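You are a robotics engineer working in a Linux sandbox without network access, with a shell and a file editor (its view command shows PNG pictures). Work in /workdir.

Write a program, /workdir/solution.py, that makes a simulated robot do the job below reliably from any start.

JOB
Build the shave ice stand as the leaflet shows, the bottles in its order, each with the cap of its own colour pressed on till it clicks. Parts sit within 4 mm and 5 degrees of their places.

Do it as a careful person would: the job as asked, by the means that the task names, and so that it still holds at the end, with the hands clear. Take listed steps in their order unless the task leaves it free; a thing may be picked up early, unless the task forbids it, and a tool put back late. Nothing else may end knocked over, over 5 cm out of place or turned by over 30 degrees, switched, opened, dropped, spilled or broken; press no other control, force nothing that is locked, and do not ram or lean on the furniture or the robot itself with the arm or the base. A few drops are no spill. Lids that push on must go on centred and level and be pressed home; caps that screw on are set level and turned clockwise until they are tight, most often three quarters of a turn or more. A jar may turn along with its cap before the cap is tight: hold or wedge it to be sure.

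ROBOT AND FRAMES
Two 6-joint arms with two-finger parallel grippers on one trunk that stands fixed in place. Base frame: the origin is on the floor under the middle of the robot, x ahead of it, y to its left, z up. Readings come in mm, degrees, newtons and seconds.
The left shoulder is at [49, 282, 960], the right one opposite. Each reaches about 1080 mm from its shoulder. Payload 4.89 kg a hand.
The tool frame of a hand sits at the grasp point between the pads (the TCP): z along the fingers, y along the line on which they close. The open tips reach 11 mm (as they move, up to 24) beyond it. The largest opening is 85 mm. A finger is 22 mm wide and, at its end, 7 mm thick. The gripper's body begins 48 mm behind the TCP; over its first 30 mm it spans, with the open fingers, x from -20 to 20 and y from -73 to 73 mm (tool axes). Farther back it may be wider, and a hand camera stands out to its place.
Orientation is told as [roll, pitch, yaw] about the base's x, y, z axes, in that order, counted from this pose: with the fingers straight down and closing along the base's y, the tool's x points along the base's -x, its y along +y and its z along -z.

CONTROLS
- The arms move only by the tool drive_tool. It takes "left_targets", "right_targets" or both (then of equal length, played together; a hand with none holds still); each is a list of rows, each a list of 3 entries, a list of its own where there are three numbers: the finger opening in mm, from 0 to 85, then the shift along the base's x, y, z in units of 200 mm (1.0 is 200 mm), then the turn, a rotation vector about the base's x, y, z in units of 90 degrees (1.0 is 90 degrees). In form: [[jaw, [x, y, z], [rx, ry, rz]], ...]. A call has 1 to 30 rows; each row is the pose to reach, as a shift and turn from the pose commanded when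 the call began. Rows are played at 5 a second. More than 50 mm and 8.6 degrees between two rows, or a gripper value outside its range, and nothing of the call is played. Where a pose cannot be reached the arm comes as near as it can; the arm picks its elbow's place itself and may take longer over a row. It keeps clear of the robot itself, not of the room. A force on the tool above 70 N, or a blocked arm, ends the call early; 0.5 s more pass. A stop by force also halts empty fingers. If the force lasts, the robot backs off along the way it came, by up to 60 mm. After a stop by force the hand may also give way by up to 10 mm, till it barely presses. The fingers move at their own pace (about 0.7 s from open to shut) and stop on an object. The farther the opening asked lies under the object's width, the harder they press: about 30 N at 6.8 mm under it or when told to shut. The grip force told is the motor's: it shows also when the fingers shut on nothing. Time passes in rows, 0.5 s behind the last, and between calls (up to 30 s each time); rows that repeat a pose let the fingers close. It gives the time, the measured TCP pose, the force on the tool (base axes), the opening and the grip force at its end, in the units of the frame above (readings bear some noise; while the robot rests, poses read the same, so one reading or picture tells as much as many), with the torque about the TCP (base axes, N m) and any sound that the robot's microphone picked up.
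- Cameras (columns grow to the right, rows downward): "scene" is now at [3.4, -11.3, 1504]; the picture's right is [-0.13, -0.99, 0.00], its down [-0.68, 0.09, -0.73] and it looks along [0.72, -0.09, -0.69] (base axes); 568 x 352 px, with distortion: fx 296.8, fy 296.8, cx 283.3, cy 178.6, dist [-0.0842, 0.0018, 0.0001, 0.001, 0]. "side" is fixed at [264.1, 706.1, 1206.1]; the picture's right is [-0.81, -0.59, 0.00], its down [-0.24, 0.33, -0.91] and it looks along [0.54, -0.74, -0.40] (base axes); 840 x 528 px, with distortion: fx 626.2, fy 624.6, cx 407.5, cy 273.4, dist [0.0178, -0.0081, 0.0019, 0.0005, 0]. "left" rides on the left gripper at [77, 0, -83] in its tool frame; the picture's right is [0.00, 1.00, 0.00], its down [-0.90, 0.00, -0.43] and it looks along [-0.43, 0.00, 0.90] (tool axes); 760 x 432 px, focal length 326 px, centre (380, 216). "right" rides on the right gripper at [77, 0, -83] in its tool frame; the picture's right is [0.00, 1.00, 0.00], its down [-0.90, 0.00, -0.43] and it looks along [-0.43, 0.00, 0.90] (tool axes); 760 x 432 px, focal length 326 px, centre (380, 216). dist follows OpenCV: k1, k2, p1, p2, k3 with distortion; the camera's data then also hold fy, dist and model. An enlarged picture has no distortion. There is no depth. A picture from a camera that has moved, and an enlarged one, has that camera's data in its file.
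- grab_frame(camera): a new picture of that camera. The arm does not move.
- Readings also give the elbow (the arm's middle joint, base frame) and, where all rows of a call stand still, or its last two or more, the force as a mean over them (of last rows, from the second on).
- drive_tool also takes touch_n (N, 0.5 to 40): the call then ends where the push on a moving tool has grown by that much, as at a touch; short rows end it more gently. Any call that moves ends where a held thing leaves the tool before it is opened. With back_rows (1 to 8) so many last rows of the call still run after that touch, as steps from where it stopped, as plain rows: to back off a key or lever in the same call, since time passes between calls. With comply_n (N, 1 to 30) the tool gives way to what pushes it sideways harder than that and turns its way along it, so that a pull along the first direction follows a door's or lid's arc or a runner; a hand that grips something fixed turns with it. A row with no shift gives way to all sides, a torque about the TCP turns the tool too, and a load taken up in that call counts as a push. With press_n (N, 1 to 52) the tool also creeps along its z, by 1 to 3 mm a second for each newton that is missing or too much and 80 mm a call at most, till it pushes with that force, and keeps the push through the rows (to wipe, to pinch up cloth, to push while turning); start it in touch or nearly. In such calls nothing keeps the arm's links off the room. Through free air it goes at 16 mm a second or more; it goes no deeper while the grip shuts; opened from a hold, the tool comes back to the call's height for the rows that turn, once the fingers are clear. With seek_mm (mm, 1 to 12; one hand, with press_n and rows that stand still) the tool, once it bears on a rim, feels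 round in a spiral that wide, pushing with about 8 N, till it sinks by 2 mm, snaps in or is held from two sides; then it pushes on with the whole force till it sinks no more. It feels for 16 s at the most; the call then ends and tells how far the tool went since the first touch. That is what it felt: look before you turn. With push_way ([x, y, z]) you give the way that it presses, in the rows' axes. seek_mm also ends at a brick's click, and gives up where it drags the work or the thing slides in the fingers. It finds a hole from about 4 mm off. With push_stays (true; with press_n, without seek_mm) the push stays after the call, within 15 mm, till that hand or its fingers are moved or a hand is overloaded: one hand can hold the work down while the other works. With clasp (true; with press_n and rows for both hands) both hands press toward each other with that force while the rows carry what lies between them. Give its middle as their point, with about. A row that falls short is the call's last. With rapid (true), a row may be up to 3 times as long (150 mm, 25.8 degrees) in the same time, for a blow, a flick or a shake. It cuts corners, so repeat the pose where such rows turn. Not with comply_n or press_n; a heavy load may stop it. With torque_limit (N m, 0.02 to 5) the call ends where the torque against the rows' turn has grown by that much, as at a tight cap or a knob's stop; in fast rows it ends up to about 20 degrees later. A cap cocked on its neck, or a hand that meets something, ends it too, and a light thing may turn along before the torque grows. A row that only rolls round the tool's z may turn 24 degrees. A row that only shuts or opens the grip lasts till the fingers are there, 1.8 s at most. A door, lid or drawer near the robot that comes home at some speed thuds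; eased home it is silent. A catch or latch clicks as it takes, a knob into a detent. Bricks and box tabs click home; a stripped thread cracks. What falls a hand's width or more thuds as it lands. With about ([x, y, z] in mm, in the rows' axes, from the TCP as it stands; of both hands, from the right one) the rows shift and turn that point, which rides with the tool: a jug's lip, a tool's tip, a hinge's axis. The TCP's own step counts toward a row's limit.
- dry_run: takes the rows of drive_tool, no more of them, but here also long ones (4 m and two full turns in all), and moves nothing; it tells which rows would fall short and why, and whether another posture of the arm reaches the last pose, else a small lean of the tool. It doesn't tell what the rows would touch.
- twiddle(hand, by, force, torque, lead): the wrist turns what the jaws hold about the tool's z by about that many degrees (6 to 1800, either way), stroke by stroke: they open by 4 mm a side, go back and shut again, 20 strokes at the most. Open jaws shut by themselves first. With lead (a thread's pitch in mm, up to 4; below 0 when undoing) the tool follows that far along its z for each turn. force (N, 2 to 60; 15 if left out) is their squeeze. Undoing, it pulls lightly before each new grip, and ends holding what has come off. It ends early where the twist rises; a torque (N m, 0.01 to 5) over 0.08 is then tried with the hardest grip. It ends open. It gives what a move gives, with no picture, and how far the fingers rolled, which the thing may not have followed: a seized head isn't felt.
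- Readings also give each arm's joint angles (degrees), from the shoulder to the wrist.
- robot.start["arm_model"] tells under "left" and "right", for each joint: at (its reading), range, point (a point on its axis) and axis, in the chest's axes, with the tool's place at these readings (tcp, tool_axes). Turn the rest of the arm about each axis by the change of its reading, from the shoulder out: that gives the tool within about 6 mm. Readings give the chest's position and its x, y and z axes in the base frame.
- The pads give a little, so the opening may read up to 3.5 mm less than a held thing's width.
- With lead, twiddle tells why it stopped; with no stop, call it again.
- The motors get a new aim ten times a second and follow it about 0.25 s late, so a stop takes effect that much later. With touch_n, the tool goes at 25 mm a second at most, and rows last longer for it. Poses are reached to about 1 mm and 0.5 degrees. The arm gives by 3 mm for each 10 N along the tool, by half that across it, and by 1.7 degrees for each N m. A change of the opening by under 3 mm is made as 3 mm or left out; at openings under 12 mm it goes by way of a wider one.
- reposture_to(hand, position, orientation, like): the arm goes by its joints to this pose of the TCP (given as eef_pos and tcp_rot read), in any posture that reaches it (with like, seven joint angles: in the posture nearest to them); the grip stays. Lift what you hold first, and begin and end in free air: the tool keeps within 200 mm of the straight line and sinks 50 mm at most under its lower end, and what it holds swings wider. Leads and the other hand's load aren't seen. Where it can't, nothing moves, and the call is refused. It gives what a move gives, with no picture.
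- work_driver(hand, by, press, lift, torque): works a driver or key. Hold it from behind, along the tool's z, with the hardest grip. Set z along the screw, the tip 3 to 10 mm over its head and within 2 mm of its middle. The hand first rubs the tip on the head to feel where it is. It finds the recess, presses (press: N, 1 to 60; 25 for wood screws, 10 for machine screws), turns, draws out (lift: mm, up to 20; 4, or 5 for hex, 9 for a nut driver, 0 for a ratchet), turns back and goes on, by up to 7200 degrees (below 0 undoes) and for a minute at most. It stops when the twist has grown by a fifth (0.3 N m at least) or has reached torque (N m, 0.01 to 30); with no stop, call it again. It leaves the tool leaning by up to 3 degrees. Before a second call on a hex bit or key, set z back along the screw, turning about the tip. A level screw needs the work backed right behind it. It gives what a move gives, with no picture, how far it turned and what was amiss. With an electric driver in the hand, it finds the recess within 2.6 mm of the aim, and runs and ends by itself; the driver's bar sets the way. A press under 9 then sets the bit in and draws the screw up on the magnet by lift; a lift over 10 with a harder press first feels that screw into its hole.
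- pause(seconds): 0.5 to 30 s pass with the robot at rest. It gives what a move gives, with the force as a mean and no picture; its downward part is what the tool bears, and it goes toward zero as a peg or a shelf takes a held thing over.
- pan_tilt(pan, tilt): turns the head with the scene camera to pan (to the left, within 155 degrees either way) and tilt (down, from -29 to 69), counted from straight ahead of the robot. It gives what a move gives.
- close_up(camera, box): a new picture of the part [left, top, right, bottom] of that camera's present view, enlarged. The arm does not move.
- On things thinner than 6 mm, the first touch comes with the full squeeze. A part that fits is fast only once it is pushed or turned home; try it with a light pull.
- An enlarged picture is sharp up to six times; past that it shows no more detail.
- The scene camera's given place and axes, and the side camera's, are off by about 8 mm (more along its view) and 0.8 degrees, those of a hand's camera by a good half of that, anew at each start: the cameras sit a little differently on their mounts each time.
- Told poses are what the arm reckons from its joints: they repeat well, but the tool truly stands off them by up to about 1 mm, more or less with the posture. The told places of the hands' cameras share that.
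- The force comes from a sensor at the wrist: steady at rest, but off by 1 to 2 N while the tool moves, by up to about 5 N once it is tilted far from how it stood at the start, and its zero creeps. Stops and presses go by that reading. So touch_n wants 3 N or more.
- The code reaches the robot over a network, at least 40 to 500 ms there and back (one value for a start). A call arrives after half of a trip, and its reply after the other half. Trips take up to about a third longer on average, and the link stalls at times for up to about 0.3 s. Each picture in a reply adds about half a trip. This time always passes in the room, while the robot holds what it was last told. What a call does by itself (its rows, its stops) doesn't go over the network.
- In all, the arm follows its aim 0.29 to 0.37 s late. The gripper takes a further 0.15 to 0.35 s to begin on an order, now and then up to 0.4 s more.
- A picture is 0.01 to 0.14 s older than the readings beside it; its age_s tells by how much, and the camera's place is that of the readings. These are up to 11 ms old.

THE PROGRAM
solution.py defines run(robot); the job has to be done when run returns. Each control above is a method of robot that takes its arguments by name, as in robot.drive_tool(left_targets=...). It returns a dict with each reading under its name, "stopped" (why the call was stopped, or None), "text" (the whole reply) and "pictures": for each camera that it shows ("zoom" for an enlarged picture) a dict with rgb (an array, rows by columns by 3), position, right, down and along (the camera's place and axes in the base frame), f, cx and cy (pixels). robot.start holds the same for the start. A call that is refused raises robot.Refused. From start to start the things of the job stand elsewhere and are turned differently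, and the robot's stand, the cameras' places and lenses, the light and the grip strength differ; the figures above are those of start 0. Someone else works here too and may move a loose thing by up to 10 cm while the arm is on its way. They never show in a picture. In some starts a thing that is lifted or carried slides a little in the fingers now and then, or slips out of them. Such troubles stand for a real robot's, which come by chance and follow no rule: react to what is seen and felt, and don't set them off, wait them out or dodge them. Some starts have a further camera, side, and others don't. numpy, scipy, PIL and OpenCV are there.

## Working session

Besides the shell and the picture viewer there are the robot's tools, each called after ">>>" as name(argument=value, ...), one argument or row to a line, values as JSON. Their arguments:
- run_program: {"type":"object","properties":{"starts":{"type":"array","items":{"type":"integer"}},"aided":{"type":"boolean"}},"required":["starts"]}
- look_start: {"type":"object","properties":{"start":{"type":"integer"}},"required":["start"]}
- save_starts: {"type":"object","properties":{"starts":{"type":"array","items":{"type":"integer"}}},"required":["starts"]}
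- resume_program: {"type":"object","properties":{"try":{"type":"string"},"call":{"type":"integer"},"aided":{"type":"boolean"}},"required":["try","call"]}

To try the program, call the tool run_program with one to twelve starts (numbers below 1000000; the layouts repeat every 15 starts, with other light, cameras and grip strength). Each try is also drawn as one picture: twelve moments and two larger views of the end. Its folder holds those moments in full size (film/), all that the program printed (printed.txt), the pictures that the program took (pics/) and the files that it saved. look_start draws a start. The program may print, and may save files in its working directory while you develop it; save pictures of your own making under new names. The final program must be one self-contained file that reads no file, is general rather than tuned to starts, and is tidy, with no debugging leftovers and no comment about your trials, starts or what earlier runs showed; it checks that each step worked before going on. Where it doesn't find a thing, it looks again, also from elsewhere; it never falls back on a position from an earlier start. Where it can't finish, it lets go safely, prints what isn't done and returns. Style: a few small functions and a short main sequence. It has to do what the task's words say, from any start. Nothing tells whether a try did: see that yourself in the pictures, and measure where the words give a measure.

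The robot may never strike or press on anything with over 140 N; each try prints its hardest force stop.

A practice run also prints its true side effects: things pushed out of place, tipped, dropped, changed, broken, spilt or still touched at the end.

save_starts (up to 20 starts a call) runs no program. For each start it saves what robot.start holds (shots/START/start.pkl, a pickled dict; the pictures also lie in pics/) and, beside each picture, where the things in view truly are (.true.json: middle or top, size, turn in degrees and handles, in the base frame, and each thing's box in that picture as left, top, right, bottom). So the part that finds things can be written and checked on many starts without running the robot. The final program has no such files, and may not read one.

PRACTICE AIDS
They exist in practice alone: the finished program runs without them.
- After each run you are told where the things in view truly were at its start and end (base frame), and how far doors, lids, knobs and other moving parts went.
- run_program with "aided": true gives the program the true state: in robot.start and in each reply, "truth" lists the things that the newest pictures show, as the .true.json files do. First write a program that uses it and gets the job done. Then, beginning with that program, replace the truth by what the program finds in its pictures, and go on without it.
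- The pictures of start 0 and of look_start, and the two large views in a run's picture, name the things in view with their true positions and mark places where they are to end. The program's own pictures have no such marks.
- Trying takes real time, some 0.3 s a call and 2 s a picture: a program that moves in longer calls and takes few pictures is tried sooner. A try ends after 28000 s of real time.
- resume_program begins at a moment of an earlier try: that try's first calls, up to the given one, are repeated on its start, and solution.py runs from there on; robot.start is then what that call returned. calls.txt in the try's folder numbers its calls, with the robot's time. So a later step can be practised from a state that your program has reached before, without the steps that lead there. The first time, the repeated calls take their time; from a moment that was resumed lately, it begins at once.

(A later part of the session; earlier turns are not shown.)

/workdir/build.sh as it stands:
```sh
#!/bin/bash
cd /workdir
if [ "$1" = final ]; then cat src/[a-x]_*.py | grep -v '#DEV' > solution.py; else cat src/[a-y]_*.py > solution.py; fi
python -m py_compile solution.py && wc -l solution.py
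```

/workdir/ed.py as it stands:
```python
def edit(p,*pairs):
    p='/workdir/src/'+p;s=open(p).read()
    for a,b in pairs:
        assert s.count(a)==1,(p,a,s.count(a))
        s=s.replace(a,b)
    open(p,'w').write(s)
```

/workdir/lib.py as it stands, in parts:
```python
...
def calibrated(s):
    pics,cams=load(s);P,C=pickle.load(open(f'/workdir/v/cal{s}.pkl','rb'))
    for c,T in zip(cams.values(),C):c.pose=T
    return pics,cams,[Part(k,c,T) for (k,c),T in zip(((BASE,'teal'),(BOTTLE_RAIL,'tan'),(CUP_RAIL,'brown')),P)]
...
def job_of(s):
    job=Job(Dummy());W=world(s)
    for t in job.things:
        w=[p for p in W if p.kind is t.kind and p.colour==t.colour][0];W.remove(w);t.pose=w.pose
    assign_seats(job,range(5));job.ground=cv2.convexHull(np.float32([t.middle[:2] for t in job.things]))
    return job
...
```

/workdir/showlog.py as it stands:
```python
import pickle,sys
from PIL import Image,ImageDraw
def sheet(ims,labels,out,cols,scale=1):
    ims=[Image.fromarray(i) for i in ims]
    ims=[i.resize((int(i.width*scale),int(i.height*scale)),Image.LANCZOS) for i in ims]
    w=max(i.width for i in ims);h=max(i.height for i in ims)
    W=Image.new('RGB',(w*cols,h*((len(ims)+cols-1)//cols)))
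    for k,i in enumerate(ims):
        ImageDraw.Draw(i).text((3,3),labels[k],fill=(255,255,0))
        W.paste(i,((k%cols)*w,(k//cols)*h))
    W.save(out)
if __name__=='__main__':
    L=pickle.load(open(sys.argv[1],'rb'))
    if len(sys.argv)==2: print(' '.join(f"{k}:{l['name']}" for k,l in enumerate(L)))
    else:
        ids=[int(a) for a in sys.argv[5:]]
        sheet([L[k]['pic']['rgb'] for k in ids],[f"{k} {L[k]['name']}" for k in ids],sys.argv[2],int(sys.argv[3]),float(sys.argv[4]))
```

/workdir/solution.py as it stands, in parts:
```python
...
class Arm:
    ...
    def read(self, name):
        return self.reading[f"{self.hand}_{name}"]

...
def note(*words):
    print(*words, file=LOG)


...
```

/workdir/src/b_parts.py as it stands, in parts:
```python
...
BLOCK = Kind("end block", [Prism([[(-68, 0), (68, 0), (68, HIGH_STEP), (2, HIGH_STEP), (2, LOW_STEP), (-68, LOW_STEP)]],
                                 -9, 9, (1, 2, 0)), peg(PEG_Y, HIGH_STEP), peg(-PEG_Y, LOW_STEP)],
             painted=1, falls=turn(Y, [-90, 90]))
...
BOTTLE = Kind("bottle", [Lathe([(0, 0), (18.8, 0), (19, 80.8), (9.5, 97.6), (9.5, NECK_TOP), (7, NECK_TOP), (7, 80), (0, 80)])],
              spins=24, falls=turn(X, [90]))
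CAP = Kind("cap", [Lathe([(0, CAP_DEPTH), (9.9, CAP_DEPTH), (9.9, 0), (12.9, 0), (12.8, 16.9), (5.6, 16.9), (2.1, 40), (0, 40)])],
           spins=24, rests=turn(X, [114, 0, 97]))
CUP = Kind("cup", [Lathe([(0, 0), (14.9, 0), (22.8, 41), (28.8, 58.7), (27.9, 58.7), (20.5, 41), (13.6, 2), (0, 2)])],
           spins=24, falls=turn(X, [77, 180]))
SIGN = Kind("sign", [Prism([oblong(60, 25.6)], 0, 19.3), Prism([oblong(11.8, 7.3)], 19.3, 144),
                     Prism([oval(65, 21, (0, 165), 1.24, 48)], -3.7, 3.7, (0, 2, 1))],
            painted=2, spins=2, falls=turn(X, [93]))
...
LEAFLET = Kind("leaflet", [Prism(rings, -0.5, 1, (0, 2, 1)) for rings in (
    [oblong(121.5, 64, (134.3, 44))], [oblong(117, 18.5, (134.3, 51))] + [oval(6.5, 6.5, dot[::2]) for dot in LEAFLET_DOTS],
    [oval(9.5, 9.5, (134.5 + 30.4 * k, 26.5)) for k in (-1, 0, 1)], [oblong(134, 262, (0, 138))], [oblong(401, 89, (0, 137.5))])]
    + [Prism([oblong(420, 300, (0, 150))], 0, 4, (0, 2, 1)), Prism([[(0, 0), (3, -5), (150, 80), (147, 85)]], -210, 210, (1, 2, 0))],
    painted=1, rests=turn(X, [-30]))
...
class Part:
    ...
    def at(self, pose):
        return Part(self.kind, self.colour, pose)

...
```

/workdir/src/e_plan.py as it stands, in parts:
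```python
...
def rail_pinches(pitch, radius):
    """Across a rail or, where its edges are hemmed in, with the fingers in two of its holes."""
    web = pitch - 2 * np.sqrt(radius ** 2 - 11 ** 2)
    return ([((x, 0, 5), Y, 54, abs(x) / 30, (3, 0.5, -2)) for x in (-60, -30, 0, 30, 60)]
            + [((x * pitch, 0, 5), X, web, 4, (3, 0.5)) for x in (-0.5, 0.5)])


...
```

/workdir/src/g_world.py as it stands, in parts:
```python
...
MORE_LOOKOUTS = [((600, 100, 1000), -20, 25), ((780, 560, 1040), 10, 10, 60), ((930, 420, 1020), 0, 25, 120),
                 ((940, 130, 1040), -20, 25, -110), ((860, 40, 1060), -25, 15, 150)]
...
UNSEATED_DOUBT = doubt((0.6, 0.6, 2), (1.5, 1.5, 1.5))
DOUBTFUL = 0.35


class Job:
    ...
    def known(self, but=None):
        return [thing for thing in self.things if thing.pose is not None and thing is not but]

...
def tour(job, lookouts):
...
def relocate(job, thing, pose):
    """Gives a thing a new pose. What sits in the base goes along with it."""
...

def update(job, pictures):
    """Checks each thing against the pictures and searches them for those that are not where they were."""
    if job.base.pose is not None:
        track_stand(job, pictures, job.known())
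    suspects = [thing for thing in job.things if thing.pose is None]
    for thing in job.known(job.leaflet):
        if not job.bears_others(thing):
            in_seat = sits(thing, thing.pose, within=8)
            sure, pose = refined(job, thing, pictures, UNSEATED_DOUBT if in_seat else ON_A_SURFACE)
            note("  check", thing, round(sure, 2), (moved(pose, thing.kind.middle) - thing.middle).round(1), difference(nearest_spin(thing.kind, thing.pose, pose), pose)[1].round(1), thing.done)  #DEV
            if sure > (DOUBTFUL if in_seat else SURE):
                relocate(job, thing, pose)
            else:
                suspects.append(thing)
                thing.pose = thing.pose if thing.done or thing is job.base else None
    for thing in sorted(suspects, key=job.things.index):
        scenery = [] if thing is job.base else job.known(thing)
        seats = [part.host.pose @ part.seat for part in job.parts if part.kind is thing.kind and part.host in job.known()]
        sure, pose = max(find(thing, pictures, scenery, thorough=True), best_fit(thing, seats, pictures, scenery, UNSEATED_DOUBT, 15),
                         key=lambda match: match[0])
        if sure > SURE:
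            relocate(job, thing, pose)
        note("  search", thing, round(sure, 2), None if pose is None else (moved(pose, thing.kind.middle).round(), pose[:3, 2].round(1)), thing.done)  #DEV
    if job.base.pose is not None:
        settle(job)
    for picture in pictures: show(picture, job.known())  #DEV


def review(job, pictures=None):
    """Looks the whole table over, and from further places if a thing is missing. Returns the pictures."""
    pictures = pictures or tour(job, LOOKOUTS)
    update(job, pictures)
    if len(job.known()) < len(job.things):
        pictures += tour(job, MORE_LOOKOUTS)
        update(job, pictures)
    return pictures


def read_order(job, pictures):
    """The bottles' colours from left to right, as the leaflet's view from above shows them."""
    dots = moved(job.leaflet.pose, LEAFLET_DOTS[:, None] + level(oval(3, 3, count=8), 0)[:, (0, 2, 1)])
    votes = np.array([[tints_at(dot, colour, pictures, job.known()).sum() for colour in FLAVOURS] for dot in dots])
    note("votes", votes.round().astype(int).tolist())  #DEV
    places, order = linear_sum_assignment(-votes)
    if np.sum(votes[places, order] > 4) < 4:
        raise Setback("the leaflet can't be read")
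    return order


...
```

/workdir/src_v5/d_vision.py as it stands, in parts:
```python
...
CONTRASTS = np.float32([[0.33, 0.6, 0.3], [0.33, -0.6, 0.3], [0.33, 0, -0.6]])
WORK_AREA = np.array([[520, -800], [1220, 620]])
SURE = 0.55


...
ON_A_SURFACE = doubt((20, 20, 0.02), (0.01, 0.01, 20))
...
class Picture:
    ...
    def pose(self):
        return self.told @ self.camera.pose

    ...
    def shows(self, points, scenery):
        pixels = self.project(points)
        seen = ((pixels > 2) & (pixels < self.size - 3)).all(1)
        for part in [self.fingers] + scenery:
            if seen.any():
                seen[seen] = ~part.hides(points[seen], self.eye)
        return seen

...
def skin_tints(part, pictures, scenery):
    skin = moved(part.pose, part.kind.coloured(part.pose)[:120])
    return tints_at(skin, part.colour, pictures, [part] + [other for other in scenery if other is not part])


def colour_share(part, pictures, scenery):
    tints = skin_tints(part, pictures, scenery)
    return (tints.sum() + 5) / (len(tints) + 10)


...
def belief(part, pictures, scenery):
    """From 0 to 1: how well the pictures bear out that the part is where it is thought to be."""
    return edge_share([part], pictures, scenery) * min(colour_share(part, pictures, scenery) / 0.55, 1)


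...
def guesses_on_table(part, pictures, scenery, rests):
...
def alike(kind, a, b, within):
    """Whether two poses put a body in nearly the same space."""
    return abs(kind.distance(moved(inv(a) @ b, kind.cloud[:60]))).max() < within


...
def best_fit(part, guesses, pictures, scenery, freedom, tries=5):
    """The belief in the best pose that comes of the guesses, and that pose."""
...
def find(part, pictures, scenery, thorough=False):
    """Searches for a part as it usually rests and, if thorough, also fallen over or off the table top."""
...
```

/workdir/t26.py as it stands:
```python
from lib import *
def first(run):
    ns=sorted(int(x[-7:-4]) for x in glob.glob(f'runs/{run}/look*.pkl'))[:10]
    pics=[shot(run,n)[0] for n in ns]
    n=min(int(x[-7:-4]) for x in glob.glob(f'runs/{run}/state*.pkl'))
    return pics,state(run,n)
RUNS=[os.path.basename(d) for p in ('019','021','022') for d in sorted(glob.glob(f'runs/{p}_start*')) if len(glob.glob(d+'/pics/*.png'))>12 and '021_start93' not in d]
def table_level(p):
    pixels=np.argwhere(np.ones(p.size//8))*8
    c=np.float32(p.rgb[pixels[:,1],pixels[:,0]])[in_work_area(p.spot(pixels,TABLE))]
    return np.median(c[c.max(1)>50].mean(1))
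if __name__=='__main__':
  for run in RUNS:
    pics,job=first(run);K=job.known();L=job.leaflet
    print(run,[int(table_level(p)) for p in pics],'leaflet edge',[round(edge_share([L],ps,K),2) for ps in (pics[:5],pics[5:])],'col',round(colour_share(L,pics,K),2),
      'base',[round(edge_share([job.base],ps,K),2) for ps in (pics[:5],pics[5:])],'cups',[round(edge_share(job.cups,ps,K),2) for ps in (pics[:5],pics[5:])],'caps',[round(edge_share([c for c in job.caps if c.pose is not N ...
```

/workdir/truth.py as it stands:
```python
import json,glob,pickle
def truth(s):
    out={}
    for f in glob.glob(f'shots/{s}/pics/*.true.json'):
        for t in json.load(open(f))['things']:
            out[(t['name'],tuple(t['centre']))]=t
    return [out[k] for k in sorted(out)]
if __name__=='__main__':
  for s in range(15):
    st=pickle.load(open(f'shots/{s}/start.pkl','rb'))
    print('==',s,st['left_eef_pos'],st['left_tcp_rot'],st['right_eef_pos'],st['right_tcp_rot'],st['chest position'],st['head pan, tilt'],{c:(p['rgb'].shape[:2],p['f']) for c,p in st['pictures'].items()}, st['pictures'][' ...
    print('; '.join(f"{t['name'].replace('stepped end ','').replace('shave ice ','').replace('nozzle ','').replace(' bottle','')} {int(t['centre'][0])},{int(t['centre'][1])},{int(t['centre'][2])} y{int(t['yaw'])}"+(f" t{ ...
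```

```bash
cd /workdir && export OMP_NUM_THREADS=1 OPENBLAS_NUM_THREADS=1; cat > e1.py <<'E'
from ed import edit
edit('d_vision.py',('''    tints = skin_tints(part, pictures, scenery)
    return (tints.sum() + 5) / (len(tints) + 10)''','''    """How much of its colour a part shows. On the leaflet's view from above, only a share is in colour."""
    tints = skin_tints(part, pictures, scenery)
    return min((tints.sum() + 5) / (len(tints) + 10) / (0.45 if part.kind is LEAFLET else 1), 1)'''))
edit('g_world.py',('''    if np.sum(votes[places, order] > 4) < 4:
''','''    if np.sum(votes[places, order] > 4) < 4:
        job.leaflet.pose = None
'''))
E
PYTHONPATH=. python e1.py; cat > t27.py <<'E'
from t26 import *
def degrade(pics,gain,blur):
    for p in pics:
        im=np.float32(p.rgb)
        if blur: im=cv2.GaussianBlur(im,(0,0),blur)
        p.rgb=np.uint8((im*gain+np.random.normal(size=im.shape)*(1.5 if blur else 0)).clip(0,255));p.blurred,p.tints={},{}
def sets():
    for run in RUNS:
        pics,job=first(run);yield run,pics,job
    for s in range(15):
        pics,cams,marks=calibrated(s);yield s,pics[:10],job_of(s)
if __name__=='__main__':
  for k,(run,pics,job) in enumerate(sets()):
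    if k%2!=int(sys.argv[1]):continue
    out=[]
    for gain,blur in ((1,0),(0.75,0.8)):
        degrade(pics,gain,blur)
        K=[job.base,job.cup_rail,job.bottle_rail];L=job.leaflet
        G=guesses_on_table(L,pics,K,LEAFLET.rests)
        rank=next((i for i,g in enumerate(G) if alike(LEAFLET,g,L.pose,25)),None)
        s,T=best_fit(L,G,pics,K,ON_A_SURFACE)
        out.append(f'rank {rank} sure {s:.2f} off {norm(T[:3,3]-L.pose[:3,3]):.0f}')
    print(run,' | '.join(out),flush=True)
E
(timeout 570 python t27.py 0 > v/o1.txt 2>&1 &  timeout 570 python t27.py 1 > v/o2.txt 2>&1; wait); cat v/o1.txt v/o2.txt
```

```text
019_start75 rank 0 sure 0.77 off 0 | rank 0 sure 0.69 off 0
019_start81 rank 0 sure 0.75 off 0 | rank 0 sure 0.67 off 0
019_start85 rank 0 sure 0.83 off 0 | rank 0 sure 0.75 off 0
021_start102 rank 0 sure 0.79 off 0 | rank 0 sure 0.69 off 0
021_start90 rank 0 sure 0.76 off 0 | rank 0 sure 0.66 off 0
021_start95 rank 0 sure 0.72 off 0 | rank 0 sure 0.60 off 1
022_start106 rank 0 sure 0.65 off 0 | rank 0 sure 0.57 off 0
022_start113 rank 0 sure 0.77 off 0 | rank 0 sure 0.66 off 0
0 rank 0 sure 0.76 off 0 | rank 0 sure 0.68 off 0
2 rank 0 sure 0.81 off 1 | rank 0 sure 0.74 off 1
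4 rank 0 sure 0.77 off 0 | rank 0 sure 0.69 off 0
6 rank 0 sure 0.75 off 0 | rank 0 sure 0.67 off 0
8 rank 0 sure 0.80 off 0 | rank 1 sure 0.70 off 0
10 rank 0 sure 0.76 off 0 | rank 0 sure 0.66 off 0
12 rank 1 sure 0.81 off 0 | rank 1 sure 0.72 off 0
14 rank 0 sure 0.77 off 1 | rank 0 sure 0.69 off 1
019_start78 rank 0 sure 0.76 off 0 | rank 0 sure 0.69 off 0
019_start83 rank 1 sure 0.75 off 0 | rank 2 sure 0.67 off 0
021_start101 rank 0 sure 0.78 off 0 | rank 0 sure 0.68 off 0
021_start104 rank 0 sure 0.81 off 0 | rank 0 sure 0.74 off 0
021_start92 rank 0 sure 0.76 off 0 | rank 0 sure 0.64 off 0
021_start97 rank 0 sure 0.80 off 0 | rank 0 sure 0.72 off 0
022_start108 rank 0 sure 0.79 off 0 | rank 0 sure 0.70 off 0
022_start93 rank 0 sure 0.79 off 0 | rank 0 sure 0.70 off 0
1 rank 0 sure 0.78 off 1 | rank 0 sure 0.69 off 1
3 rank 0 sure 0.79 off 0 | rank 0 sure 0.72 off 0
5 rank 0 sure 0.78 off 0 | rank 0 sure 0.68 off 0
7 rank 0 sure 0.83 off 0 | rank 0 sure 0.74 off 0
9 rank 0 sure 0.77 off 0 | rank 0 sure 0.67 off 0
11 rank 0 sure 0.79 off 1 | rank 0 sure 0.72 off 1
13 rank 0 sure 0.77 off 0 | rank 0 sure 0.68 off 0
```

```bash
cd /workdir && export OMP_NUM_THREADS=1 OPENBLAS_NUM_THREADS=1; cat > t28.py <<'E'
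from t27 import *
import lib
def contrast(self,blur):
    if blur not in self.blurred:
        self.blurred[blur]=np.int16(cv2.GaussianBlur(self.rgb@np.float32(64*CONTRASTS*self.g),(0,0),0.7*blur).clip(-32000,32000))
    return self.blurred[blur]
Picture.contrast=contrast
for run in sys.argv[1:]:
  for gain,blur in ((1,0),(0.75,0.8)):
    pics,job=first(run);degrade(pics,gain,blur);K=job.known()
    for mode in (0,1):
        for p in pics: p.g=(125/table_level(p) if mode else 1);p.blurred={}
        T={};F={}
        for t in K:
            T.setdefault(t.kind.name[:4],[]).append(belief(t,pics,job.known(t)))
            if t.kind in (CAP,CUP,BLOCK,BOTTLE,SIGN): F.setdefault(t.kind.name[:4],[]).append(find(t.at(None),pics,K)[0])
        print(run,gain,mode,' '.join(f'{k} {min(v):.2f}'+(f'/{max(F[k]):.2f}' if k in F else '') for k,v in T.items()),flush=True)
E
(timeout 570 python t28.py 022_start106 019_start83 021_start92 > v/o1.txt 2>&1 &  timeout 570 python t28.py 021_start95 019_start78 021_start102 > v/o2.txt 2>&1; wait); cat v/o1.txt v/o2.txt
```

```text
022_start106 1 0 base 0.80 five 0.83 thre 0.89 leaf 0.65 sign 0.87/0.11 bott 0.69/0.02 cup 0.66/0.00 end  0.80/0.24 cap 0.59/0.08
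022_start106 1 1 base 0.81 five 0.83 thre 0.89 leaf 0.67 sign 0.88/0.12 bott 0.70/0.03 cup 0.66/0.00 end  0.80/0.28 cap 0.59/0.09
022_start106 0.75 0 base 0.71 five 0.80 thre 0.82 leaf 0.57 sign 0.82/0.07 bott 0.66/0.02 cup 0.61/0.00 end  0.68/0.21 cap 0.56/0.06
022_start106 0.75 1 base 0.76 five 0.81 thre 0.86 leaf 0.61 sign 0.86/0.11 bott 0.68/0.02 cup 0.63/0.00 end  0.71/0.29 cap 0.57/0.07
019_start83 1 0 base 0.84 five 0.90 thre 0.92 leaf 0.76 sign 0.79/0.15 bott 0.78/0.16 cup 0.66/0.01 end  0.85/0.36 cap 0.78/0.07
019_start83 1 1 base 0.84 five 0.90 thre 0.92 leaf 0.75 sign 0.78/0.15 bott 0.78/0.15 cup 0.66/0.01 end  0.85/0.33 cap 0.78/0.07
019_start83 0.75 0 base 0.79 five 0.87 thre 0.90 leaf 0.68 sign 0.75/0.11 bott 0.75/0.10 cup 0.62/0.01 end  0.80/0.26 cap 0.74/0.07
019_start83 0.75 1 base 0.80 five 0.88 thre 0.90 leaf 0.69 sign 0.75/0.13 bott 0.75/0.13 cup 0.62/0.01 end  0.80/0.26 cap 0.74/0.07
021_start92 1 0 base 0.82 five 0.89 thre 0.93 leaf 0.76 sign 0.94/0.09 bott 0.80/0.14 cup 0.76/0.01 end  0.87/0.48 cap 0.69/0.09
021_start92 1 1 base 0.82 five 0.89 thre 0.93 leaf 0.76 sign 0.94/0.10 bott 0.80/0.16 cup 0.76/0.01 end  0.87/0.48 cap 0.69/0.08
021_start92 0.75 0 base 0.75 five 0.86 thre 0.91 leaf 0.66 sign 0.92/0.05 bott 0.75/0.10 cup 0.72/0.00 end  0.84/0.44 cap 0.65/0.08
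021_start92 0.75 1 base 0.76 five 0.86 thre 0.92 leaf 0.69 sign 0.92/0.07 bott 0.77/0.14 cup 0.73/0.01 end  0.85/0.45 cap 0.66/0.09
021_start95 1 0 base 0.85 five 0.89 thre 0.88 leaf 0.73 sign 0.90/0.11 bott 0.85/0.14 cup 0.72/0.00 end  0.80/0.46 cap 0.70/0.08
021_start95 1 1 base 0.86 five 0.89 thre 0.88 leaf 0.74 sign 0.90/0.12 bott 0.86/0.17 cup 0.72/0.00 end  0.81/0.49 cap 0.70/0.09
021_start95 0.75 0 base 0.76 five 0.86 thre 0.83 leaf 0.63 sign 0.87/0.08 bott 0.81/0.10 cup 0.67/0.00 end  0.72/0.42 cap 0.64/0.05
021_start95 0.75 1 base 0.80 five 0.86 thre 0.85 leaf 0.67 sign 0.88/0.10 bott 0.83/0.16 cup 0.68/0.00 end  0.76/0.37 cap 0.66/0.06
019_start78 1 0 base 0.82 five 0.85 thre 0.87 leaf 0.77 sign 0.92/0.19 bott 0.77/0.08 cup 0.78/0.00 end  0.87/0.31 cap 0.76/0.07
019_start78 1 1 base 0.82 five 0.85 thre 0.87 leaf 0.77 sign 0.91/0.19 bott 0.77/0.08 cup 0.77/0.00 end  0.87/0.31 cap 0.76/0.06
019_start78 0.75 0 base 0.76 five 0.84 thre 0.84 leaf 0.69 sign 0.88/0.12 bott 0.72/0.06 cup 0.72/0.00 end  0.82/0.27 cap 0.72/0.04
019_start78 0.75 1 base 0.77 five 0.84 thre 0.84 leaf 0.70 sign 0.88/0.15 bott 0.73/0.07 cup 0.72/0.00 end  0.82/0.27 cap 0.72/0.04
021_start102 1 0 base 0.90 five 0.93 thre 0.94 leaf 0.81 sign 0.95/0.13 bott 0.86/0.07 cup 0.81/0.00 end  0.89/0.59 cap 0.58/0.14
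021_start102 1 1 base 0.90 five 0.93 thre 0.94 leaf 0.81 sign 0.95/0.13 bott 0.86/0.08 cup 0.80/0.00 end  0.89/0.29 cap 0.58/0.14
021_start102 0.75 0 base 0.84 five 0.91 thre 0.92 leaf 0.71 sign 0.90/0.10 bott 0.82/0.06 cup 0.77/0.00 end  0.85/0.59 cap 0.51/0.07
021_start102 0.75 1 base 0.86 five 0.92 thre 0.92 leaf 0.73 sign 0.91/0.11 bott 0.83/0.08 cup 0.78/0.00 end  0.86/0.59 cap 0.51/0.08
```

```bash
cd /workdir && export OMP_NUM_THREADS=1 OPENBLAS_NUM_THREADS=1; cat > e1.py <<'E'
from ed import edit
edit('g_world.py',('def update(job, pictures):','def update(job, pictures, least=SURE):'),
('''        if sure > SURE:
            relocate(job, thing, pose)
        note("  search"''','''        if sure > (least if thing.pose is None else SURE):
            relocate(job, thing, pose)
        note("  search"'''),
('''        pictures += tour(job, MORE_LOOKOUTS)
        update(job, pictures)''','''        pictures += tour(job, MORE_LOOKOUTS)
        update(job, pictures, LIKELY)'''),
('DOUBTFUL = 0.35\n',''))
edit('d_vision.py',('SURE = 0.55\n','SURE, LIKELY, DOUBTFUL = 0.55, 0.45, 0.35    # degrees of belief in a pose\n'))
edit('e_plan.py',('web = pitch - 2 * np.sqrt(radius ** 2 - 11 ** 2)','web = round(pitch - 2 * np.sqrt(radius ** 2 - 11 ** 2), 1)'))
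E
PYTHONPATH=. python e1.py; ./build.sh final; python -m pyflakes solution.py 2>&1 | head; python - <<'E'
import ast,re,collections
s=open('/workdir/solution.py').read();t=ast.parse(s)
names=collections.Counter(re.findall(r'\b\w+\b',s))
defs=[n.name for n in ast.walk(t) if isinstance(n,(ast.FunctionDef,ast.ClassDef))]+[n.id for n in ast.walk(t) if isinstance(n,ast.Name) and isinstance(n.ctx,ast.Store)]+[a.asname or a.name for n in ast.walk(t) if isinstance(n,(ast.Import,ast.ImportFrom)) for a in n.names]+[a.arg for n in ast.walk(t) if isinstance(n,ast.arguments) for a in n.args]
print([d for d in set(defs) if names[d]<2]); print(max(len(l) for l in s.split('\n')), sum(len(l)>130 for l in s.split('\n')))
print(re.findall(r'.*\b(?:note|show|trace|keep|snapshot|spoil|resume|open)\(.*',s))
E
./build.sh
```

```text
1725 solution.py
python3.13: No module named pyflakes
['run', 'CAMERA_ON_TOOL', '__str__']
144 16
[]
1857 solution.py
```

```bash
cd /workdir && grep -l CAMERA_ON_TOOL *.py | grep -v solution; sed -i '/^CAMERA_ON_TOOL/d' src/c_arm.py && ./build.sh && tail -3 solution.py
```

```text
1856 solution.py
        arm.jaw = jaw
        raise Setback("chaos")
    return plain_lower(arm, tool, entry)
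```

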